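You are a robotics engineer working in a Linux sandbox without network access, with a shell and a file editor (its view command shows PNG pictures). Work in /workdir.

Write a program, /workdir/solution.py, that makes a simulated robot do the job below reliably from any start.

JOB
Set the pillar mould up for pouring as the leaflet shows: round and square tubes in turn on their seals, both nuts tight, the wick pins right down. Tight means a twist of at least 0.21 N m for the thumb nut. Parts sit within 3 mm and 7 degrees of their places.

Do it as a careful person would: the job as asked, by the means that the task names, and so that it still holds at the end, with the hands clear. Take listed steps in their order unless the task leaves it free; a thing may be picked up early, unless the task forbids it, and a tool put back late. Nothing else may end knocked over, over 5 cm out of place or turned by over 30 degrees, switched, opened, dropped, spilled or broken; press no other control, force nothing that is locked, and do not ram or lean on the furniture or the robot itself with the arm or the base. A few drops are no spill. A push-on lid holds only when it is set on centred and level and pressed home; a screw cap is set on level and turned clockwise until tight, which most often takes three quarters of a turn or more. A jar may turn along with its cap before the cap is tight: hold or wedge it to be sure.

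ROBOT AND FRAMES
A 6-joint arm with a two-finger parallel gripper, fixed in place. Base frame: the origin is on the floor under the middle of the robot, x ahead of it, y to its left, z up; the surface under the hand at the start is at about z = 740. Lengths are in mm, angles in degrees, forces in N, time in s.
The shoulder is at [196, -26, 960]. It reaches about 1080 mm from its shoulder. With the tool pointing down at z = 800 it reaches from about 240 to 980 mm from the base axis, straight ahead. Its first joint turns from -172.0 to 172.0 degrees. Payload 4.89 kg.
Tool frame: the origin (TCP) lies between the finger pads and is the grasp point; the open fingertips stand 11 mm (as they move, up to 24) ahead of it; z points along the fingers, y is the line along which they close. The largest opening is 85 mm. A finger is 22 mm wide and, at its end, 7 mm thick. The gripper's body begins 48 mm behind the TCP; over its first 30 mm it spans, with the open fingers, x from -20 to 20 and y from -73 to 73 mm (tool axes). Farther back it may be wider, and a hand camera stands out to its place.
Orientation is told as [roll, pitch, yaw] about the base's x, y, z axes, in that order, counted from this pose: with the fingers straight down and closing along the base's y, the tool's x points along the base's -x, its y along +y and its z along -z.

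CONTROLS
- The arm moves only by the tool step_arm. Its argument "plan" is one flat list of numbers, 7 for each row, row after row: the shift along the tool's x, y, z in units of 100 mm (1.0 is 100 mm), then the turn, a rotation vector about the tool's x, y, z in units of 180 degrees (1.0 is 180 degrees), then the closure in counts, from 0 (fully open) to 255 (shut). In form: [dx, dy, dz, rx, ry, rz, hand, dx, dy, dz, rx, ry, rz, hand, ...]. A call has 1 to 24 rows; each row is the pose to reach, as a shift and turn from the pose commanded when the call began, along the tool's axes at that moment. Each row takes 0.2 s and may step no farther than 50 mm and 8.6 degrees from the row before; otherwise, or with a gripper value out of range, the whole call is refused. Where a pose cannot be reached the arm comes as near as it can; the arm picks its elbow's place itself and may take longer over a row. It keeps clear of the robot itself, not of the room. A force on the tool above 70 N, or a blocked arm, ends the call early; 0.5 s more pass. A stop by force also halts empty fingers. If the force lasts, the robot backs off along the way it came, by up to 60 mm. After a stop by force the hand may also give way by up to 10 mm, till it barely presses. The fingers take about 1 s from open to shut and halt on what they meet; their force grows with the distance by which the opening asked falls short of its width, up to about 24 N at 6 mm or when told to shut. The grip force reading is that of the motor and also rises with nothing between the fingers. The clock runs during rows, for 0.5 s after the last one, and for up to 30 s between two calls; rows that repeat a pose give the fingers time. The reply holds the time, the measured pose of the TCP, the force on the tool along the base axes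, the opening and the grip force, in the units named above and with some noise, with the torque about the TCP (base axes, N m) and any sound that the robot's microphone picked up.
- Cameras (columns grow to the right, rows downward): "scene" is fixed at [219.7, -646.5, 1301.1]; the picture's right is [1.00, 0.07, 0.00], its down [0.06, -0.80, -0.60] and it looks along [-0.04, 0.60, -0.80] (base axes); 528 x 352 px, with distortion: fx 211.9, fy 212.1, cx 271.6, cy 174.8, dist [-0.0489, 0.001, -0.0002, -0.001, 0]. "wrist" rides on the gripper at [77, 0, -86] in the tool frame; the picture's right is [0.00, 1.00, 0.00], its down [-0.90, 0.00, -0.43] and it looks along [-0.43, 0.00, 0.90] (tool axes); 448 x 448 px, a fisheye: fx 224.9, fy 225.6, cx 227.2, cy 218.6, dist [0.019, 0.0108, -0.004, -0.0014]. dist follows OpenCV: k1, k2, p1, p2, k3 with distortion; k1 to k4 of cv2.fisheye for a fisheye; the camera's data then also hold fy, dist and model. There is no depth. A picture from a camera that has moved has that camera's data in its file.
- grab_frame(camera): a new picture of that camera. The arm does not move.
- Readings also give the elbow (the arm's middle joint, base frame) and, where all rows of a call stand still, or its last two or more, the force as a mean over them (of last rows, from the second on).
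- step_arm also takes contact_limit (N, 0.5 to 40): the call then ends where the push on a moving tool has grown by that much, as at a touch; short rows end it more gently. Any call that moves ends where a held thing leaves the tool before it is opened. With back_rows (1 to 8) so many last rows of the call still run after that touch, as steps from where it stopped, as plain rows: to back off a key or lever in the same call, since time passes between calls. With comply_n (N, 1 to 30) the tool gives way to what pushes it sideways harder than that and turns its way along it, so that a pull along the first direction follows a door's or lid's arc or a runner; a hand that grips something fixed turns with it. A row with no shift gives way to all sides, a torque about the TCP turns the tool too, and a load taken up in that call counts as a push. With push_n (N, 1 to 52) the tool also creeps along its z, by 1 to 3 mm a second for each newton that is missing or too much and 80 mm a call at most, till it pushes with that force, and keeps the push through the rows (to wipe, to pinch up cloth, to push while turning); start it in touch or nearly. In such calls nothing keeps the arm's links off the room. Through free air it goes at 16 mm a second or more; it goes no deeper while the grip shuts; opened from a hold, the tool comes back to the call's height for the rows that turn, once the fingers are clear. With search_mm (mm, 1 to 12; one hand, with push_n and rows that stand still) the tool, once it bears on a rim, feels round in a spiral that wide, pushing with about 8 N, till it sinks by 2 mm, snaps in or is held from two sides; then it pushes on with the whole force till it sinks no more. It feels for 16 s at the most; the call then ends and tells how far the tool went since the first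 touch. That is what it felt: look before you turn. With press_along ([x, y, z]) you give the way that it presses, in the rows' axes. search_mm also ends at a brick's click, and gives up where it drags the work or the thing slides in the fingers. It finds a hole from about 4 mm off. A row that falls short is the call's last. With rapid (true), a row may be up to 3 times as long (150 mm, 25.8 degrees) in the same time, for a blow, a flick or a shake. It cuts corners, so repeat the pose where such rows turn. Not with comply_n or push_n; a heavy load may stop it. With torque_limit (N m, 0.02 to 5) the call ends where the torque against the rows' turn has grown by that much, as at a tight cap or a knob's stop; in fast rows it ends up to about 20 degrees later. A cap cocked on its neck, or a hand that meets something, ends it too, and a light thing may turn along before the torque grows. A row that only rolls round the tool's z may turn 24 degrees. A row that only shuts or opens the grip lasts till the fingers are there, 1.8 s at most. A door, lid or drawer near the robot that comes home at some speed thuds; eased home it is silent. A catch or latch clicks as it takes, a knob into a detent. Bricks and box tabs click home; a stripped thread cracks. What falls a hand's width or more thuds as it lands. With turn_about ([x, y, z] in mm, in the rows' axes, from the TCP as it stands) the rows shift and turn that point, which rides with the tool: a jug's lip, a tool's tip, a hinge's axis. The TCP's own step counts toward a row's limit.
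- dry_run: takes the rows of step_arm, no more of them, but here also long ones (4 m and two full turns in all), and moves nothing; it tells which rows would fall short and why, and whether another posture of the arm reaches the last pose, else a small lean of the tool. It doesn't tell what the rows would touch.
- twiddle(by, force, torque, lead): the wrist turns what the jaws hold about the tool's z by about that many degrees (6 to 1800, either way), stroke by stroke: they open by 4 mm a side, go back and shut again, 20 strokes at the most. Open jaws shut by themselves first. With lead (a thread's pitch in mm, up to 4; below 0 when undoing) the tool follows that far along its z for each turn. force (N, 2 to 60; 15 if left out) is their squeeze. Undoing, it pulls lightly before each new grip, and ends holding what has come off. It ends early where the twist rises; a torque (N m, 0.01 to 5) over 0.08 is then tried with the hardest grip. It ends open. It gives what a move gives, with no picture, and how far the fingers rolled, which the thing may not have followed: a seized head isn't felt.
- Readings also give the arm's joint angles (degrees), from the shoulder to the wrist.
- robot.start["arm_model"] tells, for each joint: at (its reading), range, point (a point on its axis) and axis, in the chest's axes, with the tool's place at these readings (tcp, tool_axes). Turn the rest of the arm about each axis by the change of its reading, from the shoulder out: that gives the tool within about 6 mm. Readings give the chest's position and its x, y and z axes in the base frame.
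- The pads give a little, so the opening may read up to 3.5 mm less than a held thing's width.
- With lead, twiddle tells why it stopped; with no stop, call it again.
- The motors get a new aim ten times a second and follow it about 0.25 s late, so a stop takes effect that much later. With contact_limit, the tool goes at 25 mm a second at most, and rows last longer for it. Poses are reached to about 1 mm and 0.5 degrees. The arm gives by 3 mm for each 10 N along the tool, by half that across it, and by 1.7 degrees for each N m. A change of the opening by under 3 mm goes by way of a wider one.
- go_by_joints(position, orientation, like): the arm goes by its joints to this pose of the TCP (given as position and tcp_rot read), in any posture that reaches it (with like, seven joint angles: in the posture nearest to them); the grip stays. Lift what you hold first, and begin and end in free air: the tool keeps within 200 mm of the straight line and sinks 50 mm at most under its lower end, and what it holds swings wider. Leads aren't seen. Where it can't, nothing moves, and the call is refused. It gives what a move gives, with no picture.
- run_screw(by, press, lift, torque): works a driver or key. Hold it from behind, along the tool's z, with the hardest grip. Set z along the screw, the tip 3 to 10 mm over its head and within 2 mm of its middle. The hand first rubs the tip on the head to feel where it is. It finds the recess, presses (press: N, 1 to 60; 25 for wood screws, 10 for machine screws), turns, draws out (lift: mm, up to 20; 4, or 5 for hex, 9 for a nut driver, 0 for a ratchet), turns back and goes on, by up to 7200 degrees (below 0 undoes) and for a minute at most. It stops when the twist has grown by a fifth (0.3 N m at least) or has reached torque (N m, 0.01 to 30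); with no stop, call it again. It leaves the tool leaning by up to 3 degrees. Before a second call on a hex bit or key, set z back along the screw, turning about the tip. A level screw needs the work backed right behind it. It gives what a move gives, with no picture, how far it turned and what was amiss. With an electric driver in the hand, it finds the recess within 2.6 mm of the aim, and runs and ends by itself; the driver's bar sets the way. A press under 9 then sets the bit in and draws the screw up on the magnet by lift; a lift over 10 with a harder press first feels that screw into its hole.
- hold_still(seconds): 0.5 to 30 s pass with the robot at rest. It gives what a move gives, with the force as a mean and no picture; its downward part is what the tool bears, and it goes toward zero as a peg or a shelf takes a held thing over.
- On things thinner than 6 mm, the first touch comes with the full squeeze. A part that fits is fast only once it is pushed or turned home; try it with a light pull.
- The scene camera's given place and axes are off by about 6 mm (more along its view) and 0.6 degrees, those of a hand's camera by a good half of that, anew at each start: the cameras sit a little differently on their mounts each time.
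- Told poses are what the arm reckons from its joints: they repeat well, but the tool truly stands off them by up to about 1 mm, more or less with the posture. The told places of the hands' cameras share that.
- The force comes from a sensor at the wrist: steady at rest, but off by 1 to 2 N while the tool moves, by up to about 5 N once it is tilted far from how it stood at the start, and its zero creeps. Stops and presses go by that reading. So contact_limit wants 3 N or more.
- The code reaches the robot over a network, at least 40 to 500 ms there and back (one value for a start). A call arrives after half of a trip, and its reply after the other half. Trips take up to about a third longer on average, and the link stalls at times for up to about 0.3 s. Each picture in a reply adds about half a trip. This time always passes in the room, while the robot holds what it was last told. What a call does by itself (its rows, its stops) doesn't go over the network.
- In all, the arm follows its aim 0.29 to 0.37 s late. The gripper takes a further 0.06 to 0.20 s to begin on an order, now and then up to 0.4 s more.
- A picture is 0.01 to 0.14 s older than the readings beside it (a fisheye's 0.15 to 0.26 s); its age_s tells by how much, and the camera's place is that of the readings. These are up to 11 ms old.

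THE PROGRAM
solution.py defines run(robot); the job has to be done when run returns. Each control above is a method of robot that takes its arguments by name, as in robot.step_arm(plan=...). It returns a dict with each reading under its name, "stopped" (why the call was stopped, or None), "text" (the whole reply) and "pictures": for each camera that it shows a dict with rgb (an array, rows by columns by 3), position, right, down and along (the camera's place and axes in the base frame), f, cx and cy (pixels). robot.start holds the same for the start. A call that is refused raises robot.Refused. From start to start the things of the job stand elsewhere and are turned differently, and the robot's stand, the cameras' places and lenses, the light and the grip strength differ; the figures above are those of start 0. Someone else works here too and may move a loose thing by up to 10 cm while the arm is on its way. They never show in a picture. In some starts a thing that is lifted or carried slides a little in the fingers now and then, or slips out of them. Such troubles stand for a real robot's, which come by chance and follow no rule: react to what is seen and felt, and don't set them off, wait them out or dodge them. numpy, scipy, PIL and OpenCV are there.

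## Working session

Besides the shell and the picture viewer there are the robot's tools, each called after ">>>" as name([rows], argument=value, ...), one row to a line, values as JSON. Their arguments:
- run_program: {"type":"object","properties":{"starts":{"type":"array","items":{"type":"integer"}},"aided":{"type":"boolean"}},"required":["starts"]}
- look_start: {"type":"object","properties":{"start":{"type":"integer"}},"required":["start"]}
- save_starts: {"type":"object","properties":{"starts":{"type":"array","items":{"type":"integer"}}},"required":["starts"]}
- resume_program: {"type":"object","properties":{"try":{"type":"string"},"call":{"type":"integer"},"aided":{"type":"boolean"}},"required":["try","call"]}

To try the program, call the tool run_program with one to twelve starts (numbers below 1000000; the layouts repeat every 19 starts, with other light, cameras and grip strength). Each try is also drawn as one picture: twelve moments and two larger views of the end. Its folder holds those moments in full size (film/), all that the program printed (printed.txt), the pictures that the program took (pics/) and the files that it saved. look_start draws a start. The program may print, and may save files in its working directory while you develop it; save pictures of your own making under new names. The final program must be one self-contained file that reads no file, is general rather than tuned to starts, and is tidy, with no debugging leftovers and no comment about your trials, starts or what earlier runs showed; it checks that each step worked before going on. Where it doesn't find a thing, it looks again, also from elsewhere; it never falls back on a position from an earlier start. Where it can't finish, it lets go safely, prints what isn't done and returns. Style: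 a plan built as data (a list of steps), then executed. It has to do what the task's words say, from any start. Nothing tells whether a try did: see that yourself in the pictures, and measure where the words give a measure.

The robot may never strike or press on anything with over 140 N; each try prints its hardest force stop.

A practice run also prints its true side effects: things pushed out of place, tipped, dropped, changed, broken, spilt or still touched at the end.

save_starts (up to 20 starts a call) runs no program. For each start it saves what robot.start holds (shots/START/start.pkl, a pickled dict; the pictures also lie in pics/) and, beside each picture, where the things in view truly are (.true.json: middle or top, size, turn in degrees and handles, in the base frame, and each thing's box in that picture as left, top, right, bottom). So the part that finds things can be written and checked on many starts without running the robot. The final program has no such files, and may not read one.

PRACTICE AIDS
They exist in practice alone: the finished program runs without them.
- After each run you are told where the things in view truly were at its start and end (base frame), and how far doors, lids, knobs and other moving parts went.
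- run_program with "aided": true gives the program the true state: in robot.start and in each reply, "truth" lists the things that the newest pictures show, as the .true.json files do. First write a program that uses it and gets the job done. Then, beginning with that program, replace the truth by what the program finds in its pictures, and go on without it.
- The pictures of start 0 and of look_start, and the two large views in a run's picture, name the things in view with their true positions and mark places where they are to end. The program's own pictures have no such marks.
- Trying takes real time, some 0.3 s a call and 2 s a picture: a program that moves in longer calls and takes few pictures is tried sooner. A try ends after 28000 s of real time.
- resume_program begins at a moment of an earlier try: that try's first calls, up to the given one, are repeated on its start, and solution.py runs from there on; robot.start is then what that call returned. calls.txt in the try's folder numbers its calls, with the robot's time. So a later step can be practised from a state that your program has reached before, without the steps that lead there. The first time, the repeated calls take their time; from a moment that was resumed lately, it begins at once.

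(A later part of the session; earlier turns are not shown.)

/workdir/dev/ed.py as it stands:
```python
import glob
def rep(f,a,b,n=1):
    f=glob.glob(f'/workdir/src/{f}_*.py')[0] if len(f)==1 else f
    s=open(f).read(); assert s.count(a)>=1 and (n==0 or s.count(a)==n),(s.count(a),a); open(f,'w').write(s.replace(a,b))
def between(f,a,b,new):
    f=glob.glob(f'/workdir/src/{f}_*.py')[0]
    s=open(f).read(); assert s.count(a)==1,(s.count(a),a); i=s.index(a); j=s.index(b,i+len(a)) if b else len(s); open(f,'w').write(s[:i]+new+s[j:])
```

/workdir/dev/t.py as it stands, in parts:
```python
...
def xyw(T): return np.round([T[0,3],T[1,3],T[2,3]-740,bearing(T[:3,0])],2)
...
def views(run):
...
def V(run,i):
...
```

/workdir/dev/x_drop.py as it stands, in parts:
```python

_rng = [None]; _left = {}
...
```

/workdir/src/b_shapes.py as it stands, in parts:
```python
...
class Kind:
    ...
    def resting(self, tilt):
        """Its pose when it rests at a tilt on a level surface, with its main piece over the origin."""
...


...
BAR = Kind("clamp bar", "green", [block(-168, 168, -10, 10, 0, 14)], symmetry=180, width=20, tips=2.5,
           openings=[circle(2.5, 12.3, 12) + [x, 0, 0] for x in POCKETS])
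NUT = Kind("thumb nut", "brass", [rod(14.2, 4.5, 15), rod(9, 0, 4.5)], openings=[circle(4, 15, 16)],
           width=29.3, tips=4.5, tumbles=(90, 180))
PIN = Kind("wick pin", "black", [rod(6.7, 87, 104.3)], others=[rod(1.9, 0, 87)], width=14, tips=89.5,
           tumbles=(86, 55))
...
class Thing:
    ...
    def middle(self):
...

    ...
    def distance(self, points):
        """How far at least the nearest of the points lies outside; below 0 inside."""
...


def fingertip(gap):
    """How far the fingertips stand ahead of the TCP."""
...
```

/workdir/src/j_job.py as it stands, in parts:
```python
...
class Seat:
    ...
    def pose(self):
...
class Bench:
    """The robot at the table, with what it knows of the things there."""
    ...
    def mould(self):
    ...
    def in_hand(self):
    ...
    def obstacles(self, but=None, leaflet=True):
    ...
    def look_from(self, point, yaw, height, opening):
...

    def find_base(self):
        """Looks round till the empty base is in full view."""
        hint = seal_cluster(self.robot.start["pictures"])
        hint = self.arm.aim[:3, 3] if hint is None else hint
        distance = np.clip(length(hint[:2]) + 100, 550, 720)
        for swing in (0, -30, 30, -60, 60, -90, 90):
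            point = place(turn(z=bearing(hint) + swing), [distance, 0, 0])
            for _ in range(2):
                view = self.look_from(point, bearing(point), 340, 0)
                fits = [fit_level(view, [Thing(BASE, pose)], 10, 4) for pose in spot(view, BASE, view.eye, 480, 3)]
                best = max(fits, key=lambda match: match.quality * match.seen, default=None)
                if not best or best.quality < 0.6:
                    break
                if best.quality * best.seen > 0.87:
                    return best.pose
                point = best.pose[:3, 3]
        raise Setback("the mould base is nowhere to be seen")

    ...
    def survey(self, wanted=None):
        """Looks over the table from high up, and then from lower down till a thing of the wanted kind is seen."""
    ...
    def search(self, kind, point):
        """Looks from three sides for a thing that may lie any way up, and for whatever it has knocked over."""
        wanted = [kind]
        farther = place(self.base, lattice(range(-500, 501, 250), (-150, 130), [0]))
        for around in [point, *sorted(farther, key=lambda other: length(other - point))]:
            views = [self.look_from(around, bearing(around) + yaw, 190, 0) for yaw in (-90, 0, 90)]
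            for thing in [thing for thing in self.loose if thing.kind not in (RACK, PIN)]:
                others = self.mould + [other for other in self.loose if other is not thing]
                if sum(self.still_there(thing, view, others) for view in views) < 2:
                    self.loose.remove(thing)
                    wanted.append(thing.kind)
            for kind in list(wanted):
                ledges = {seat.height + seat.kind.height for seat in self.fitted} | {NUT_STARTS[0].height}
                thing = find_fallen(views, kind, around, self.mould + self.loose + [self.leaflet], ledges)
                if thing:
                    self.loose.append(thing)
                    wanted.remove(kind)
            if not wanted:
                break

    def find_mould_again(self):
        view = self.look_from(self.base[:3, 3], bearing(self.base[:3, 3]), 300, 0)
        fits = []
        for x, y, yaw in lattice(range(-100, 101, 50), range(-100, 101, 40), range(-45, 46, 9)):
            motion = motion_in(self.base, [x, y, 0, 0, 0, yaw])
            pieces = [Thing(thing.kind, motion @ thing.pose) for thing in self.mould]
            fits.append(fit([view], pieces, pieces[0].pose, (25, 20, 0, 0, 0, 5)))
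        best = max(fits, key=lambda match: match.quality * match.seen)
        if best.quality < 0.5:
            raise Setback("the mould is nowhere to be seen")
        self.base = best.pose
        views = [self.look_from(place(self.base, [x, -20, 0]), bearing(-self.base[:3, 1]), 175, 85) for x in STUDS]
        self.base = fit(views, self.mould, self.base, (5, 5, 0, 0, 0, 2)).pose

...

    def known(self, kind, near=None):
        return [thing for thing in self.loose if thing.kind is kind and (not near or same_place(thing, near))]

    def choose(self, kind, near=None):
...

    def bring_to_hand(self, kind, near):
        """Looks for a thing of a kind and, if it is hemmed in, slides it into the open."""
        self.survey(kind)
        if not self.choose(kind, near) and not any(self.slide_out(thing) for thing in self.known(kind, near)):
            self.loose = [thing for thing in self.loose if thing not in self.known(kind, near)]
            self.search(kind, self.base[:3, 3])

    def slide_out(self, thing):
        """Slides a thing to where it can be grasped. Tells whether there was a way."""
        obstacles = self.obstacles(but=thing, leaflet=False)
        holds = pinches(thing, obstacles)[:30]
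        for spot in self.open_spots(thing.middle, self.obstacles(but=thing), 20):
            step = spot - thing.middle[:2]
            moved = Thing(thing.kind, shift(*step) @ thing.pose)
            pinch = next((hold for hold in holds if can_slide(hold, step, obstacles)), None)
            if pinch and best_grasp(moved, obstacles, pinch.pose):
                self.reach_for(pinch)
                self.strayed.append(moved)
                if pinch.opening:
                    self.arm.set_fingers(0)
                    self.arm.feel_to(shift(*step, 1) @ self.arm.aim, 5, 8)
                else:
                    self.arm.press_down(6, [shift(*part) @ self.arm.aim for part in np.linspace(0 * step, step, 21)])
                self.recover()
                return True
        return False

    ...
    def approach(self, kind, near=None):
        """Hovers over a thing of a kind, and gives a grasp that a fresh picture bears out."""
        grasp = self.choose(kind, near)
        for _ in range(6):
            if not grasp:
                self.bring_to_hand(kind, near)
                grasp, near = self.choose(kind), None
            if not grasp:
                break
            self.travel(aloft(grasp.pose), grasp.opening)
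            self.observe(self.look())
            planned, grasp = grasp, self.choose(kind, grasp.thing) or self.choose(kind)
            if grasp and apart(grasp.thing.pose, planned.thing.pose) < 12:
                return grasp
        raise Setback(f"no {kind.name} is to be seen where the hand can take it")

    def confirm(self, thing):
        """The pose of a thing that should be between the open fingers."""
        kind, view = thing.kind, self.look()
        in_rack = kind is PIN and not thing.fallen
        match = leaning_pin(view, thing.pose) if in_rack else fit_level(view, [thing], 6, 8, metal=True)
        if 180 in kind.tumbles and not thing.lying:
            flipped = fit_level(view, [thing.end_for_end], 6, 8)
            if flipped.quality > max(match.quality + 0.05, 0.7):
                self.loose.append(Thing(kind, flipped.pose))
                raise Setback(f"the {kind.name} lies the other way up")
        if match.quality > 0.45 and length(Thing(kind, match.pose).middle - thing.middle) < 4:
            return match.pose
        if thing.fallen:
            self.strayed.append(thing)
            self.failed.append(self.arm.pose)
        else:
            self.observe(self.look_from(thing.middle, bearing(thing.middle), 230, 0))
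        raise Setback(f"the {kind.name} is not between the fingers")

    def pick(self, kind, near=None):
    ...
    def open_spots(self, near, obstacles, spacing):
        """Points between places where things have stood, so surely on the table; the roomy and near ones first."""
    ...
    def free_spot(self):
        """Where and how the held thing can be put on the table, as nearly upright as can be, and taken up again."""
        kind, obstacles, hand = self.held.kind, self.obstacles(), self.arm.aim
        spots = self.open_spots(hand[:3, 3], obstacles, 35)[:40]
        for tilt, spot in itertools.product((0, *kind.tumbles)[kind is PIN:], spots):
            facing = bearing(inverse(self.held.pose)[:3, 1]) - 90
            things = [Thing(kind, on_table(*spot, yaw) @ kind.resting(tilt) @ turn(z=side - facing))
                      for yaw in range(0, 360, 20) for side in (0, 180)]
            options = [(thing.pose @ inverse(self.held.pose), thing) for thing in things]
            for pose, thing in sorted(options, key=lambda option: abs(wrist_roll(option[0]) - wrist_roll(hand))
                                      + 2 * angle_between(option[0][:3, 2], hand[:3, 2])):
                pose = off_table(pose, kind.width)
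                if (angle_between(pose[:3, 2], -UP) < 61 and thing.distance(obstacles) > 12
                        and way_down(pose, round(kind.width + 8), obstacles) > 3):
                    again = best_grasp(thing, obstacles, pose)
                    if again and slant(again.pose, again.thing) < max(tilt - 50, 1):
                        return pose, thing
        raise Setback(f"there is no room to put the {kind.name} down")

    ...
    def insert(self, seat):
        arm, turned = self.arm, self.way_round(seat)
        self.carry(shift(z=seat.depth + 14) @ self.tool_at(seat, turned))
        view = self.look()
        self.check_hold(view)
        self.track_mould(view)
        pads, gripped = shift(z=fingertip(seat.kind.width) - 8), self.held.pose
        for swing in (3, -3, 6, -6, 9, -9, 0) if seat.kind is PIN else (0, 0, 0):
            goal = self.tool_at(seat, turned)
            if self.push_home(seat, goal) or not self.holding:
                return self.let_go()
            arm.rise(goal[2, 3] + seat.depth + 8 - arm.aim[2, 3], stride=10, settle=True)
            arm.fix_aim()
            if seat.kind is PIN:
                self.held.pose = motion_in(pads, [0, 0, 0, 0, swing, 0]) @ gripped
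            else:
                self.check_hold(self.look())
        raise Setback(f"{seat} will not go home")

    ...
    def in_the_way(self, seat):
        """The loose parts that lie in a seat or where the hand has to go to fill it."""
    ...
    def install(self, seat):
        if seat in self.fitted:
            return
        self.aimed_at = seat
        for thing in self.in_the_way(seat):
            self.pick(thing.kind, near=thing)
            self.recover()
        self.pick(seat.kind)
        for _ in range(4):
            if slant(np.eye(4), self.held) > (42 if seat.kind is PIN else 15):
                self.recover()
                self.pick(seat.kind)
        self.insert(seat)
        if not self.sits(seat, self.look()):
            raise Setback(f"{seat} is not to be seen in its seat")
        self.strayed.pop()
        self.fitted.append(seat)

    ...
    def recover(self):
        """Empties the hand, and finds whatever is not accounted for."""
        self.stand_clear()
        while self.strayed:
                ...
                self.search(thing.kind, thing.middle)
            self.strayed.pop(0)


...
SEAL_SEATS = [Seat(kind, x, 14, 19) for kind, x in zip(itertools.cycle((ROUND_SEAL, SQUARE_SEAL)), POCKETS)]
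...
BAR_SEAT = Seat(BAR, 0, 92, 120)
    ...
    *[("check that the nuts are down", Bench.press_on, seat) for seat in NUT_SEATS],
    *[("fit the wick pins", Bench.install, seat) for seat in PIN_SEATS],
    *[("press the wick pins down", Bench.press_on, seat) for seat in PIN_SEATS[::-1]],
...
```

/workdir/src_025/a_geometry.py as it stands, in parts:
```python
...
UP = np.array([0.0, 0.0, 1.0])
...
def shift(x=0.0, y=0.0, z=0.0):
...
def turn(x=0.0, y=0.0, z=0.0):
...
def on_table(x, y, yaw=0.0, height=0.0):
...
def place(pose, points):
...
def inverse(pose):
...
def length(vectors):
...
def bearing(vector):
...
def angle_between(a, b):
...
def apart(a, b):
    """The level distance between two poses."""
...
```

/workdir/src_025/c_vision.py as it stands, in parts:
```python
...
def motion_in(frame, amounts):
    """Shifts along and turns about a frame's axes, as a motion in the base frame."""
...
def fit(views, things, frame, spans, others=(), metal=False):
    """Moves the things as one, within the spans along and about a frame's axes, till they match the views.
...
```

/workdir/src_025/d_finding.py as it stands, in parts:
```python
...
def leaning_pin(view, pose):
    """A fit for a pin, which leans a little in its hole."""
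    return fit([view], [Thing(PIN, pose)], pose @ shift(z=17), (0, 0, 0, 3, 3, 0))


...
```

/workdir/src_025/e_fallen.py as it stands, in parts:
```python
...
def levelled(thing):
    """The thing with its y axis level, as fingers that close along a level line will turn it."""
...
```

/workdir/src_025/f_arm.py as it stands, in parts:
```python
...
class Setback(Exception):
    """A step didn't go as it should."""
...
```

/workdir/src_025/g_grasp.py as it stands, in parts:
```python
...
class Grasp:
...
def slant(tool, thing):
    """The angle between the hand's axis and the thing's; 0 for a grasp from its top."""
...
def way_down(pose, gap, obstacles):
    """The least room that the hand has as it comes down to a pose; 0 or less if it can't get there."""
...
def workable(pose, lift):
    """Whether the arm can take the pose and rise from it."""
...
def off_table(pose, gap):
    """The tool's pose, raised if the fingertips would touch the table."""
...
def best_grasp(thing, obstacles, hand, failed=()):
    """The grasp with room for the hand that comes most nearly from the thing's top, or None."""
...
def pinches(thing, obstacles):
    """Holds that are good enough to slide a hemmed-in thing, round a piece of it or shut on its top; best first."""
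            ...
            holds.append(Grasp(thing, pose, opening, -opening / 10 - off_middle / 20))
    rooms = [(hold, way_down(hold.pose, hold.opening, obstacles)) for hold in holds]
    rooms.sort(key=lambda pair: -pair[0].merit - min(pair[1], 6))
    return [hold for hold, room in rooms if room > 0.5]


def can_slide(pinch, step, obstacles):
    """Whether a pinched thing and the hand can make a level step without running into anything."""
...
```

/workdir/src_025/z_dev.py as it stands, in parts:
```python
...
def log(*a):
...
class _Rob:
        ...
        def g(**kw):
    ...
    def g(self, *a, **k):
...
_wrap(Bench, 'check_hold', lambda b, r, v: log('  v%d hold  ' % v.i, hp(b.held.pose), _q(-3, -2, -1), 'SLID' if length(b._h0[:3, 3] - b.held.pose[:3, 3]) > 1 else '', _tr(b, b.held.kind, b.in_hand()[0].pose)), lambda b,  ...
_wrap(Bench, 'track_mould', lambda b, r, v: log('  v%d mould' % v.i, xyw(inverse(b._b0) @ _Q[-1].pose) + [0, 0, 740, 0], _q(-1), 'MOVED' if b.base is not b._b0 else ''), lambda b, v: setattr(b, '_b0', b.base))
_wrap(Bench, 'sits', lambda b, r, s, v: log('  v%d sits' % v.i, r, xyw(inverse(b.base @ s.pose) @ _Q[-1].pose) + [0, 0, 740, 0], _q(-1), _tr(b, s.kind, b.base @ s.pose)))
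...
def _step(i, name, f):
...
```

View /workdir/v/a.png

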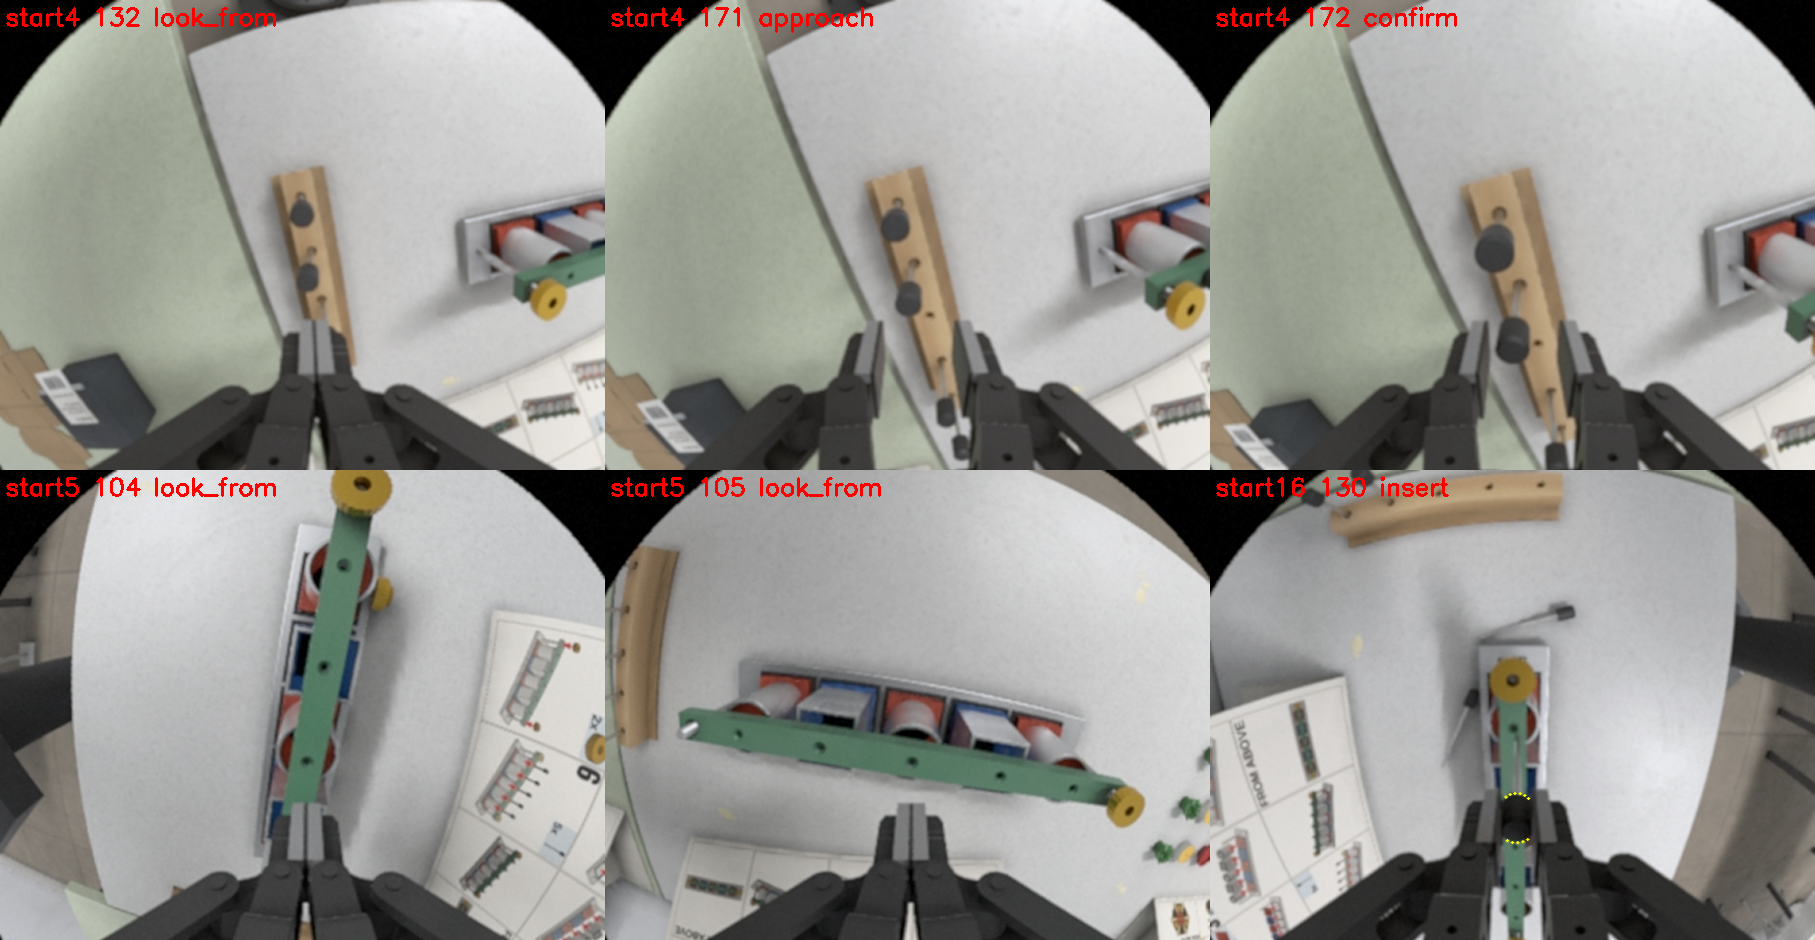

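```bash
cd /workdir && python3 - <<'E'
exec(open('dev/ed.py').read())
rep('d','(0, 0, 0, 3, 3, 0))','(0, 0, 0, 4, 4, 0))')
rep('j','length(Thing(kind, match.pose).middle - thing.middle) < 4:','length(Thing(kind, match.pose).middle - thing.middle) < (7 if in_rack else 4):')
rep('g','''    rooms = [(hold, way_down(hold.pose, hold.opening, obstacles)) for hold in holds]
''','''    tip = shift(z=fingertip(0))
    holds += [Grasp(thing, shift(z=3.5) @ hold.pose @ motion_in(tip, [0, 0, 0, 0, lean, 0]), hold.opening,
                    hold.merit - 2) for hold in holds for lean in (20, -20)]
    rooms = [(hold, way_down(hold.pose, hold.opening, obstacles)) for hold in holds]
''')
between('j','    def bring_to_hand','    def slide_out','''    def bring_to_hand(self, kind):
        """Looks for a thing of a kind and, if it is hemmed in, slides it into the open."""
        self.survey(kind)
        if not self.choose(kind) and not any(self.slide_out(thing) for thing in self.known(kind)):
            self.loose = [thing for thing in self.loose if thing.kind is not kind]
            self.search(kind, self.base[:3, 3])

    def clear_away(self, thing):
        if self.choose(thing.kind, near=thing):
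            self.pick(thing.kind, near=thing)
        elif not self.slide_out(thing):
            self.loose.remove(thing)
            self.strayed.append(thing)
        self.recover()

''')
rep('j','''                self.bring_to_hand(kind, near)
                grasp, near = self.choose(kind), None
''','''                self.bring_to_hand(kind)
                grasp = self.choose(kind)
''')
rep('j','''        if seat in self.fitted:
            return
        self.aimed_at = seat
        for thing in self.in_the_way(seat):
            self.pick(thing.kind, near=thing)
            self.recover()
        self.pick(seat.kind)
''','''        self.aimed_at = seat
        for _ in range(3):
            if seat not in self.fitted and self.in_the_way(seat):
                self.clear_away(self.in_the_way(seat)[0])
        if seat in self.fitted:
            return
        if self.in_the_way(seat):
            raise Setback(f"something lies in the way of {seat}")
        self.pick(seat.kind)
''')
E
python3 - <<'E'
exec(open('/workdir/dev/t.py').read())
for run,i,k in (('026_start5',107,NUT),('026_start5',76,NUT),('021_start10',79,BAR)):
    v=V(run,i); b=v.b; t=b.known(k)[-1]; t0=time.time()
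    t=min(b.known(k),key=lambda t:-t.tilt); print(xyw(inverse(b.base)@shift(*t.middle)),t.tilt)
    obs=b.obstacles(but=t,leaflet=False); H=pinches(t,obs); print(len(H),time.time()-t0)
    for spot in b.open_spots(t.middle,b.obstacles(but=t),20):
        step=spot-t.middle[:2]; m=Thing(t.kind,shift(*step)@t.pose)
        p=next((h for h in H[:30] if can_slide(h,step,obs)),None)
        if p and best_grasp(m,obs,p.pose): print(p.opening,angle_between(p.pose[:3,2],-UP),step,xyw(inverse(b.base)@m.pose)); break
    print(time.time()-t0)
v=V('026_start16',130); b=v.b; obs=b.obstacles(); S=b.open_spots(b.arm.aim[:3,3],obs,35)
kind=PIN; spot=S[0]; print(spot); facing=bearing(inverse(b.held.pose)[:3,1])-90
for yaw in range(0,360,20):
  for side in (0,180):
    th=Thing(kind,on_table(*spot,yaw)@kind.resting(55)@turn(z=side-facing)); pose=off_table(th.pose@inverse(b.held.pose),14)
    if workable(pose,45):
        w=way_down(pose,22,obs); g=w>3 and best_grasp(th,obs,pose)
        print(yaw,side,round(angle_between(pose[:3,2],-UP)),round(th.distance(obs)),round(w),g and round(slant(g.pose,g.thing)),end=' | ')
t0=time.time()
try: print(b.free_spot()[1].middle)
except Setback as e: print(e)
print(time.time()-t0)
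E
```

```text
[ 121.01  -38.77 -725.8   -48.38] 90.0
13 3.4757018089294434
37 19.999999999999993 [ 30.64 -84.7 ] [  78.06 -127.69 -725.8    90.13]
3.998324155807495
[ 132.47  -42.85 -726.09  -48.38] 58.339183539440455
38 4.382359266281128
36 19.999999999999993 [ 19.98 -90.57] [  79.08 -109.71 -731.21   82.8 ]
4.780773639678955
[  21.08  -51.36 -733.    -38.  ] 0.0
9 11.325034141540527
0 0.0 [ 31.77 -52.5 ] [  13.79 -112.29 -740.     -0.65]
12.164051055908203
[ 517.62 -311.72]
0 0 54 68 -3 False | 0 180 56 68 -18 False | 20 0 54 73 9 48 | 20 180 56 73 7 48 | 40 0 54 84 29 48 | 40 180 56 84 24 48 | 60 0 54 57 60 48 | 60 180 56 57 24 48 | 80 0 54 29 54 48 | 80 180 56 29 24 48 | 100 0 54 15 50 48 | 100 180 56 15 24 48 | 120 180 56 9 24 48 | 140 180 56 8 24 48 | 160 0 54 12 52 48 | 160 180 56 12 24 48 | 180 0 54 25 57 48 | 180 180 56 25 24 48 | 200 0 54 46 62 48 | 200 180 56 46 24 48 | 220 0 54 77 41 48 | 220 180 56 77 24 48 | 240 0 54 80 12 48 | 240 180 56 80 10 48 | 260 0 54 68 -1 False | 260 180 56 68 -10 False | 280 0 54 64 -12 False | 300 0 54 66 -15 False | 320 0 54 66 -14 False | 340 0 54 65 -15 False | there is no room to put the wick pin down
101.38225555419922
```

```bash
cd /workdir && python3 - <<'E'
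exec(open('dev/ed.py').read())
rep('j','again = best_grasp(thing, obstacles, pose)','again = best_grasp(levelled(thing), obstacles, pose)')
E
python3 - <<'E'
exec(open('/workdir/dev/t.py').read())
v=V('026_start16',130); t0=time.time(); print(v.b.free_spot()[1].middle,time.time()-t0)
for run in ('026_start16','026_start5','026_start4','026_start14','026_start9','025_start57','024_start63'):
    R=views(run); i=7; out=[]
    while i<len(R)-2:
        if all(R[i+k]['by']=='look_from' and apart(R[i+k]['hand'],R[i]['hand'])<3 for k in range(3)) and apart(R[i]['hand'],R[i]['state']['base'])<135:
            vs=[V(run,i+k) for k in range(3)]; b=vs[0].b
            m=fit(vs,b.mould,b.base,(5,5,0,0,0,2),b.loose); d=inverse(b.base)@m.pose
            out.append('%d n%d (%.1f %.1f %.2f) %.2f/%.2f'%(i,len(b.fitted),d[0,3],d[1,3],bearing(d[:3,0]),m.quality,m.seen)); i+=3
        else: i+=1
    print(run,' | '.join(out[:3]+out[3:][-3:]))
E
```

```text
[ 517.62 -311.72  796.42] 0.6304707527160645
026_start16 15 n0 (0.1 0.1 0.03) 0.85/0.77 | 22 n0 (-0.2 -1.8 0.61) 0.92/0.82 | 77 n9 (-0.2 -1.5 0.59) 0.77/0.32 | 89 n10 (-0.0 -1.1 0.58) 0.79/0.36
026_start5 58 n10 (-0.2 0.1 -0.06) 0.84/0.33 | 90 n12 (0.1 -0.1 -0.10) 0.86/0.27 | 97 n12 (0.2 0.1 -0.05) 0.86/0.27 | 104 n12 (0.2 -0.1 -0.08) 0.86/0.27 | 111 n12 (0.1 0.0 -0.07) 0.85/0.27
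026_start4 13 n0 (-0.0 0.1 0.03) 0.86/0.79 | 22 n0 (-0.1 -0.2 0.09) 0.92/0.78 | 39 n2 (-0.2 0.3 -0.09) 0.84/0.71 | 53 n3 (-0.1 -0.0 -0.05) 0.88/0.53 | 146 n13 (0.1 0.2 -0.15) 0.82/0.28
026_start14 31 n4 (0.1 0.3 -0.01) 0.83/0.42 | 70 n10 (-0.1 -0.0 -0.03) 0.62/0.27
026_start9 38 n5 (-0.4 0.1 0.03) 0.80/0.49 | 47 n6 (-0.1 0.2 -0.03) 0.81/0.47
025_start57 
024_start63 
```

```bash
cd /workdir && python3 - <<'E'
exec(open('dev/ed.py').read())
rep('j','''    def find_base(self):''','''    def look_round(self, point):
        return [self.look_from(point, bearing(point) + yaw, 190, 0) for yaw in (-90, 0, 90)]

    def find_base(self):''')
rep('j','views = [self.look_from(around, bearing(around) + yaw, 190, 0) for yaw in (-90, 0, 90)]','views = self.look_round(around)')
between('j','''        views = [self.look_from(place(self.base, [x, -20, 0])''','    def known(','''        self.measure_mould()

    def measure_mould(self):
        self.track_mould(self.look_round(self.base[:3, 3]), 0)

    def track_mould(self, views, doubt):
        """Follows the mould if it has been nudged by more than the views leave in doubt."""
        match = fit(views, self.mould, self.base, (8, 8, 0, 0, 0, 2), self.in_hand() + self.loose)
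        if match.quality < 0.4:
            self.strayed.insert(0, self.mould[0])
            raise Setback("the mould is not where it was")
        here = self.arm.aim[:3, 3]
        if match.seen > 0.2 and length(place(match.pose @ inverse(self.base), here) - here) > doubt:
            self.base = match.pose

''')
rep('j','self.track_mould(view)','self.track_mould([view], 2.8)')
rep('j','''            self.strayed.pop(0)
''','''            self.strayed.remove(thing)
        if self.aimed_at:
            self.measure_mould()
''')
rep('j','''    *[("fit the wick pins"''','''    ("check that the mould is in place", Bench.measure_mould),
    *[("fit the wick pins"''')
rep('z',"lambda b, r, v: log('  v%d mould' % v.i,","lambda b, r, v, d: log('  v%d mould' % v[0].i, d,")
rep('z',"'MOVED' if b.base is not b._b0 else ''), lambda b, v: setattr","'MOVED' if b.base is not b._b0 and d else ''), lambda b, v, d: setattr")
E
cat >> dev/x_drop.py <<'E'
_install = Bench.install
def _inst(self, seat):
    if seat in (SEAL_SEATS[1], BAR_SEAT) and not _left.get(seat):
        _left[seat] = 1; b0 = self.base; g = _rng[0]
        self.base = b0 @ shift(*g.uniform(-70, 70, 2)) @ turn(z=g.uniform(-30, 30))
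        try: self.find_mould_again(); log('  MOVED test', xyw(inverse(b0) @ self.base) + [0, 0, 740, 0])
        except Setback as e: log('  MOVED test failed', e); self.strayed = []
        self.base = b0
    _install(self, seat)
PLAN = [(n, _step(i, n, _inst) if n.startswith(('fit the s', 'fit the c')) else f, *a) for i, (n, f, *a) in enumerate(PLAN)]
E
python3 dev/build.py extra=dev/x_drop.py "steps=[*range(15),*range(23,99)]" tries=6
```

```text
1741 lines
```

>>> run_program(starts=[1,6,11,13,17,18], aided=true)

```text
start 1: the program ran to its end; ended at 1251 s after 554 calls; force stops 0; side effects: none; picture: runs/027_start1/film.png
truly, at the start (base frame, mm): mould base middle [658.0, -412.0, 800.0], turned -139.0 degrees; round mould seal middle [734.0, -139.0, 750.0], turned -27.0 degrees; round mould tube middle [795.0, -1.0, 772.0], turned 177.0 degrees; wick pin middle [397.0, -591.0, 799.0], turned -134.0 degrees; square mould seal middle [697.0, -227.0, 750.0], turned -8.0 degrees; square mould tube middle [814.0, -191.0, 772.0], turned -136.0 degrees; wick pin middle [427.0, -622.0, 799.0], turned -134.0 degrees; round mould seal middle [612.0, -310.0, 750.0], turned 61.0 degrees; round mould tube middle [884.0, -116.0, 772.0], turned 142.0 degrees; wick pin middle [462.0, -654.0, 799.0], turned -134.0 degrees; square mould seal middle [404.0, -421.0, 750.0], turned -164.0 degrees; square mould tube middle [954.0, -211.0, 772.0], turned -86.0 degrees; wick pin middle [492.0, -685.0, 799.0], turned -134.0 degrees; round mould seal middle [540.0, -268.0, 750.0], turned -116.0 degrees; round mould tube middle [867.0, -270.0, 772.0], turned -130.0 degrees; wick pin middle [525.0, -715.0, 799.0], turned -134.0 degrees
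truly, at the end (base frame, mm): mould base middle [658.0, -412.0, 800.0], turned -139.0 degrees; round mould seal middle [746.0, -336.0, 764.0], turned 41.0 degrees; round mould tube middle [747.0, -336.0, 799.0], turned -70.0 degrees; wick pin middle [746.0, -336.0, 811.0], turned -38.0 degrees; square mould seal middle [614.0, -450.0, 764.0], turned -49.0 degrees; square mould tube middle [615.0, -450.0, 799.0], turned -139.0 degrees; wick pin middle [571.0, -488.0, 811.0], turned -125.0 degrees; round mould seal middle [570.0, -488.0, 764.0], turned 41.0 degrees; round mould tube middle [659.0, -412.0, 799.0], turned 107.0 degrees; wick pin middle [615.0, -450.0, 811.0], turned -125.0 degrees; square mould seal middle [702.0, -374.0, 764.0], turned -139.0 degrees; square mould tube middle [701.0, -374.0, 799.0], turned -49.0 degrees; wick pin middle [658.0, -413.0, 811.0], turned -125.0 degrees; round mould seal middle [658.0, -412.0, 764.0], turned -139.0 degrees; round mould tube middle [571.0, -488.0, 799.0], turned -134.0 degrees; wick pin middle [703.0, -374.0, 811.0], turned -109.0 degrees
fit the tubes: let go
fit the tubes: let go
fit the clamp bar: let go
put the nuts on: let go
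fit the wick pins: let go
The mould is set up.
sim 1251 real 1637 calls 554 views 153

start 6: the program ran to its end; ended at 4140 s after 1339 calls; force stops 0; side effects: none; picture: runs/027_start6/film.png
truly, at the start (base frame, mm): mould base middle [635.0, -437.0, 800.0], turned -119.0 degrees; round mould seal middle [645.0, -237.0, 750.0], turned -112.0 degrees; round mould tube middle [679.0, -115.0, 772.0], turned -93.0 degrees; wick pin middle [332.0, -604.0, 799.0], turned -134.0 degrees; square mould seal middle [602.0, -293.0, 750.0], turned -135.0 degrees; square mould tube middle [753.0, -247.0, 772.0], turned -150.0 degrees; wick pin middle [362.0, -635.0, 799.0], turned -134.0 degrees; round mould seal middle [465.0, -434.0, 750.0], turned -40.0 degrees; round mould tube middle [778.0, -160.0, 772.0], turned -128.0 degrees; wick pin middle [397.0, -666.0, 799.0], turned -134.0 degrees; square mould seal middle [356.0, -461.0, 750.0], turned 74.0 degrees; square mould tube middle [972.0, -426.0, 772.0], turned -161.0 degrees; wick pin middle [427.0, -698.0, 799.0], turned -134.0 degrees; round mould seal middle [481.0, -311.0, 750.0], turned -27.0 degrees; round mould tube middle [832.0, -308.0, 772.0], turned 16.0 degrees; wick pin middle [460.0, -727.0, 799.0], turned -134.0 degrees
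truly, at the end (base frame, mm): mould base middle [635.0, -437.0, 800.0], turned -119.0 degrees; round mould seal middle [578.0, -538.0, 764.0], turned -119.0 degrees; round mould tube middle [635.0, -437.0, 799.0], turned -107.0 degrees; wick pin middle [635.0, -436.0, 811.0], turned -90.0 degrees; square mould seal middle [606.0, -487.0, 764.0], turned -119.0 degrees; square mould tube middle [663.0, -386.0, 799.0], turned 151.0 degrees; wick pin middle [607.0, -487.0, 811.0], turned -104.0 degrees; round mould seal middle [691.0, -336.0, 764.0], turned 151.0 degrees; round mould tube middle [579.0, -539.0, 799.0], turned -143.0 degrees; wick pin middle [600.0, -562.0, 799.0], turned -145.0 degrees; square mould seal middle [663.0, -387.0, 764.0], turned 151.0 degrees; square mould tube middle [607.0, -488.0, 799.0], turned -119.0 degrees; wick pin middle [663.0, -386.0, 811.0], turned -108.0 degrees; round mould seal middle [635.0, -437.0, 764.0], turned -30.0 degrees; round mould tube middle [692.0, -336.0, 799.0], turned -173.0 degrees; wick pin middle [579.0, -537.0, 811.0], turned -104.0 degrees
fit the seals: let go
fit the tubes: let go
fit the tubes: let go
fit the tubes: the hand met something on its way to the square tube
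fit the clamp bar: let go
put the nuts on: let go
fit the wick pins: let go
fit the wick pins: let go
fit the wick pins: no wick pin is to be seen where the hand can take it
fit the wick pins: no wick pin is to be seen where the hand can take it
fit the wick pins: no wick pin is to be seen where the hand can take it
fit the wick pins: no wick pin is to be seen where the hand can take it
fit the wick pins: no wick pin is to be seen where the hand can take it
fit the wick pins: no wick pin is to be seen where the hand can take it
Not done: fit the wick pins; press the wick pins down; take the hand away
sim 4140 real 5204 calls 1339 views 518

start 11: the program ran to its end; ended at 991 s after 443 calls; force stops 0; side effects: none; picture: runs/027_start11/film.png
truly, at the start (base frame, mm): mould base middle [751.0, -345.0, 800.0], turned -132.0 degrees; round mould seal middle [742.0, -205.0, 750.0], turned 127.0 degrees; round mould tube middle [918.0, -10.0, 772.0], turned 169.0 degrees; wick pin middle [531.0, -530.0, 799.0], turned -134.0 degrees; square mould seal middle [632.0, -163.0, 750.0], turned 96.0 degrees; square mould tube middle [792.0, -88.0, 772.0], turned -39.0 degrees; wick pin middle [561.0, -561.0, 799.0], turned -134.0 degrees; round mould seal middle [582.0, -294.0, 750.0], turned 122.0 degrees; round mould tube middle [889.0, -86.0, 772.0], turned -88.0 degrees; wick pin middle [596.0, -592.0, 799.0], turned -134.0 degrees; square mould seal middle [485.0, -322.0, 750.0], turned 28.0 degrees; square mould tube middle [1092.0, -185.0, 772.0], turned -133.0 degrees; wick pin middle [626.0, -624.0, 799.0], turned -134.0 degrees; round mould seal middle [646.0, -259.0, 750.0], turned -133.0 degrees; round mould tube middle [968.0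, -168.0, 772.0], turned -3.0 degrees; wick pin middle [659.0, -654.0, 799.0], turned -134.0 degrees
truly, at the end (base frame, mm): mould base middle [751.0, -345.0, 800.0], turned -132.0 degrees; round mould seal middle [751.0, -346.0, 764.0], turned 138.0 degrees; round mould tube middle [751.0, -346.0, 799.0], turned 142.0 degrees; wick pin middle [713.0, -389.0, 811.0], turned -116.0 degrees; square mould seal middle [712.0, -389.0, 764.0], turned 138.0 degrees; square mould tube middle [712.0, -389.0, 799.0], turned -41.0 degrees; wick pin middle [674.0, -432.0, 811.0], turned -131.0 degrees; round mould seal middle [828.0, -259.0, 764.0], turned 138.0 degrees; round mould tube middle [674.0, -433.0, 799.0], turned -109.0 degrees; wick pin middle [752.0, -345.0, 811.0], turned -119.0 degrees; square mould seal middle [789.0, -302.0, 764.0], turned 48.0 degrees; square mould tube middle [789.0, -302.0, 799.0], turned -131.0 degrees; wick pin middle [790.0, -302.0, 811.0], turned -117.0 degrees; round mould seal middle [673.0, -432.0, 764.0], turned -132.0 degrees; round mould tube middle [828.0, -259.0, 799.0], turned -14.0 degrees; wick pin middle [828.0, -258.0, 811.0], turned -117.0 degrees
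fit the tubes: let go
fit the tubes: stopped in row 24: the held thing left the tool; the commanded pose is now the measured one
put the nuts on: let go
The mould is set up.
sim 991 real 1340 calls 443 views 122

start 13: the program ran to its end; ended at 1812 s after 696 calls; force stops 0; side effects: none; picture: runs/027_start13/film.png
truly, at the start (base frame, mm): mould base middle [490.0, -365.0, 800.0], turned -143.0 degrees; round mould seal middle [502.0, -84.0, 750.0], turned -132.0 degrees; round mould tube middle [652.0, 59.0, 772.0], turned -63.0 degrees; wick pin middle [216.0, -524.0, 799.0], turned -140.0 degrees; square mould seal middle [421.0, -198.0, 750.0], turned -62.0 degrees; square mould tube middle [616.0, -133.0, 772.0], turned -141.0 degrees; wick pin middle [243.0, -558.0, 799.0], turned -140.0 degrees; round mould seal middle [332.0, -244.0, 750.0], turned -161.0 degrees; round mould tube middle [694.0, -148.0, 772.0], turned -65.0 degrees; wick pin middle [274.0, -592.0, 799.0], turned -140.0 degrees; square mould seal middle [277.0, -316.0, 750.0], turned 176.0 degrees; square mould tube middle [733.0, -300.0, 772.0], turned -24.0 degrees; wick pin middle [301.0, -626.0, 799.0], turned -140.0 degrees; round mould seal middle [391.0, -299.0, 750.0], turned -155.0 degrees; round mould tube middle [656.0, -209.0, 772.0], turned -124.0 degrees; wick pin middle [331.0, -660.0, 799.0], turned -140.0 degrees
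truly, at the end (base frame, mm): mould base middle [490.0, -365.0, 800.0], turned -143.0 degrees; round mould seal middle [583.0, -295.0, 764.0], turned -143.0 degrees; round mould tube middle [491.0, -366.0, 799.0], turned -116.0 degrees; wick pin middle [445.0, -400.0, 811.0], turned -113.0 degrees; square mould seal middle [444.0, -401.0, 764.0], turned -53.0 degrees; square mould tube middle [536.0, -330.0, 799.0], turned -143.0 degrees; wick pin middle [399.0, -436.0, 811.0], turned -113.0 degrees; round mould seal middle [491.0, -365.0, 764.0], turned -143.0 degrees; round mould tube middle [398.0, -436.0, 799.0], turned -103.0 degrees; wick pin middle [583.0, -295.0, 811.0], turned -177.0 degrees; square mould seal middle [536.0, -330.0, 764.0], turned -143.0 degrees; square mould tube middle [444.0, -401.0, 799.0], turned -53.0 degrees; wick pin middle [491.0, -365.0, 811.0], turned -113.0 degrees; round mould seal middle [398.0, -436.0, 764.0], turned -142.0 degrees; round mould tube middle [583.0, -295.0, 799.0], turned 141.0 degrees; wick pin middle [537.0, -330.0, 811.0], turned 94.0 degrees
fit the tubes: stopped in row 15: the held thing left the tool; the commanded pose is now the measured one
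fit the tubes: let go
fit the clamp bar: let go
put the nuts on: let go
fit the wick pins: let go
fit the wick pins: let go
The mould is set up.
sim 1811 real 2282 calls 696 views 202

start 17: the program ran to its end; ended at 915 s after 387 calls; force stops 0; side effects: none; picture: runs/027_start17/film.png
truly, at the start (base frame, mm): mould base middle [615.0, -518.0, 800.0], turned -137.0 degrees; round mould seal middle [563.0, -284.0, 750.0], turned -5.0 degrees; round mould tube middle [676.0, -222.0, 772.0], turned -145.0 degrees; wick pin middle [311.0, -655.0, 799.0], turned -134.0 degrees; square mould seal middle [602.0, -392.0, 750.0], turned -151.0 degrees; square mould tube middle [689.0, -303.0, 772.0], turned -137.0 degrees; round mould seal middle [440.0, -537.0, 750.0], turned -91.0 degrees; round mould tube middle [854.0, -256.0, 772.0], turned 163.0 degrees; square mould seal middle [393.0, -463.0, 750.0], turned 146.0 degrees; square mould tube middle [794.0, -332.0, 772.0], turned 133.0 degrees; round mould seal middle [466.0, -429.0, 750.0], turned -18.0 degrees; round mould tube middle [876.0, -372.0, 772.0], turned -126.0 degrees; clamp bar middle [728.0, -600.0, 747.0], turned -143.0 degrees; thumb nut middle [410.0, -656.0, 747.0], turned -36.0 degrees; thumb nut middle [487.0, -694.0, 747.0], turned -57.0 degrees; pin holder middle [374.0, -718.0, 760.0], turned -44.0 degrees
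truly, at the end (base frame, mm): mould base middle [615.0, -518.0, 800.0], turned -137.0 degrees; round mould seal middle [700.0, -439.0, 764.0], turned 43.0 degrees; round mould tube middle [615.0, -518.0, 799.0], turned -167.0 degrees; wick pin middle [701.0, -440.0, 811.0], turned -107.0 degrees; square mould seal middle [572.0, -558.0, 764.0], turned -137.0 degrees; square mould tube middle [573.0, -557.0, 799.0], turned -137.0 degrees; wick pin middle [658.0, -478.0, 811.0], turned -107.0 degrees; round mould seal middle [529.0, -597.0, 764.0], turned -47.0 degrees; round mould tube middle [700.0, -440.0, 799.0], turned 129.0 degrees; wick pin middle [573.0, -557.0, 811.0], turned -93.0 degrees; square mould seal middle [657.0, -479.0, 764.0], turned -137.0 degrees; square mould tube middle [657.0, -479.0, 799.0], turned 133.0 degrees; wick pin middle [530.0, -597.0, 811.0], turned -107.0 degrees; round mould seal middle [615.0, -518.0, 764.0], turned 43.0 degrees; round mould tube middle [530.0, -597.0, 799.0], turned -143.0 degrees; wick pin middle [615.0, -518.0, 811.0], turned -151.0 degrees
fit the tubes: let go
fit the tubes: let go
fit the wick pins: let go
fit the wick pins: let go
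The mould is set up.
sim 915 real 1141 calls 387 views 106

start 18: the program ran to its end; ended at 1506 s after 652 calls; force stops 0; side effects: none; picture: runs/027_start18/film.png
truly, at the start (base frame, mm): mould base middle [688.0, -285.0, 800.0], turned -138.0 degrees; round mould seal middle [663.0, -170.0, 750.0], turned -119.0 degrees; round mould tube middle [763.0, -77.0, 772.0], turned 132.0 degrees; wick pin middle [477.0, -516.0, 799.0], turned -134.0 degrees; square mould seal middle [593.0, -93.0, 750.0], turned -80.0 degrees; square mould tube middle [695.0, -41.0, 772.0], turned -142.0 degrees; wick pin middle [507.0, -547.0, 799.0], turned -134.0 degrees; round mould seal middle [481.0, -234.0, 750.0], turned 108.0 degrees; round mould tube middle [926.0, -52.0, 772.0], turned -99.0 degrees; wick pin middle [542.0, -579.0, 799.0], turned -134.0 degrees; square mould seal middle [514.0, -331.0, 750.0], turned -79.0 degrees; square mould tube middle [966.0, -108.0, 772.0], turned -132.0 degrees; wick pin middle [572.0, -610.0, 799.0], turned -134.0 degrees; round mould seal middle [579.0, -224.0, 750.0], turned -68.0 degrees; round mould tube middle [904.0, -168.0, 772.0], turned 142.0 degrees; wick pin middle [606.0, -640.0, 799.0], turned -134.0 degrees
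truly, at the end (base frame, mm): mould base middle [688.0, -285.0, 800.0], turned -138.0 degrees; round mould seal middle [602.0, -363.0, 764.0], turned -138.0 degrees; round mould tube middle [602.0, -363.0, 799.0], turned 129.0 degrees; wick pin middle [774.0, -209.0, 811.0], turned -127.0 degrees; square mould seal middle [731.0, -247.0, 764.0], turned -48.0 degrees; square mould tube middle [645.0, -325.0, 799.0], turned -138.0 degrees; wick pin middle [602.0, -363.0, 811.0], turned -123.0 degrees; round mould seal middle [774.0, -208.0, 764.0], turned 132.0 degrees; round mould tube middle [774.0, -208.0, 799.0], turned -124.0 degrees; wick pin middle [645.0, -325.0, 811.0], turned -123.0 degrees; square mould seal middle [645.0, -325.0, 764.0], turned -48.0 degrees; square mould tube middle [731.0, -247.0, 799.0], turned 132.0 degrees; wick pin middle [688.0, -286.0, 811.0], turned -149.0 degrees; round mould seal middle [688.0, -286.0, 764.0], turned 42.0 degrees; round mould tube middle [689.0, -286.0, 799.0], turned 124.0 degrees; wick pin middle [731.0, -247.0, 811.0], turned -123.0 degrees
fit the seals: let go
fit the seals: the hand met something on its way to the square seal
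fit the seals: let go
fit the tubes: let go
fit the tubes: let go
fit the tubes: stopped in row 11: the held thing left the tool; the commanded pose is now the measured one
put the nuts on: let go
fit the wick pins: let go
fit the wick pins: let go
The mould is set up.
sim 1506 real 1912 calls 652 views 187
```

```bash
cd /workdir && ls && ls runs | tail -20 && wc -l src/*.py && grep "MOVED test" runs/027_*/log.txt
```

```text
dev
pics
runs
shots
solution.py
src
src_015
src_021
src_023
src_024
src_025
start0
v
025_start52
025_start53
025_start54
025_start55
025_start56
025_start57
025_start58
025_start67
026_start14
026_start16
026_start4
026_start5
026_start7
026_start9
027_start1
027_start11
027_start13
027_start17
027_start18
027_start6
  146 src/a_geometry.py
  129 src/b_shapes.py
  206 src/c_vision.py
  165 src/d_finding.py
   99 src/e_fallen.py
  128 src/f_arm.py
  168 src/g_grasp.py
  584 src/j_job.py
   88 src/z_dev.py
 1713 total
runs/027_start1/log.txt: 115.2   MOVED test [-0.3 -0.1  0.   0. ]
runs/027_start1/log.txt: 636.7   MOVED test [ 0.3 -0.2  0.   0. ]
runs/027_start11/log.txt: 114.6   MOVED test [-0.2  0.1  0.   0.1]
runs/027_start11/log.txt: 612.3   MOVED test [-0.  -0.4  0.  -0. ]
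runs/027_start13/log.txt: 121.6   MOVED test [-0.  -0.2  0.   0.1]
runs/027_start13/log.txt: 633.5   MOVED test [-0.1  0.2  0.   0.1]
runs/027_start17/log.txt: 125.9   MOVED test [-0.4  0.1  0.   0. ]
runs/027_start17/log.txt: 531.3   MOVED test [ 0.1 -0.1  0.  -0. ]
runs/027_start18/log.txt: 109.9   MOVED test [-0.  -0.2  0.   0. ]
runs/027_start18/log.txt: 947.5   MOVED test [ 0.1 -0.2  0.   0.1]
runs/027_start6/log.txt: 303.2   MOVED test [0.2 0.  0.  0. ]
runs/027_start6/log.txt:1278.8   MOVED test [-0.   0.1  0.  -0.1]
```

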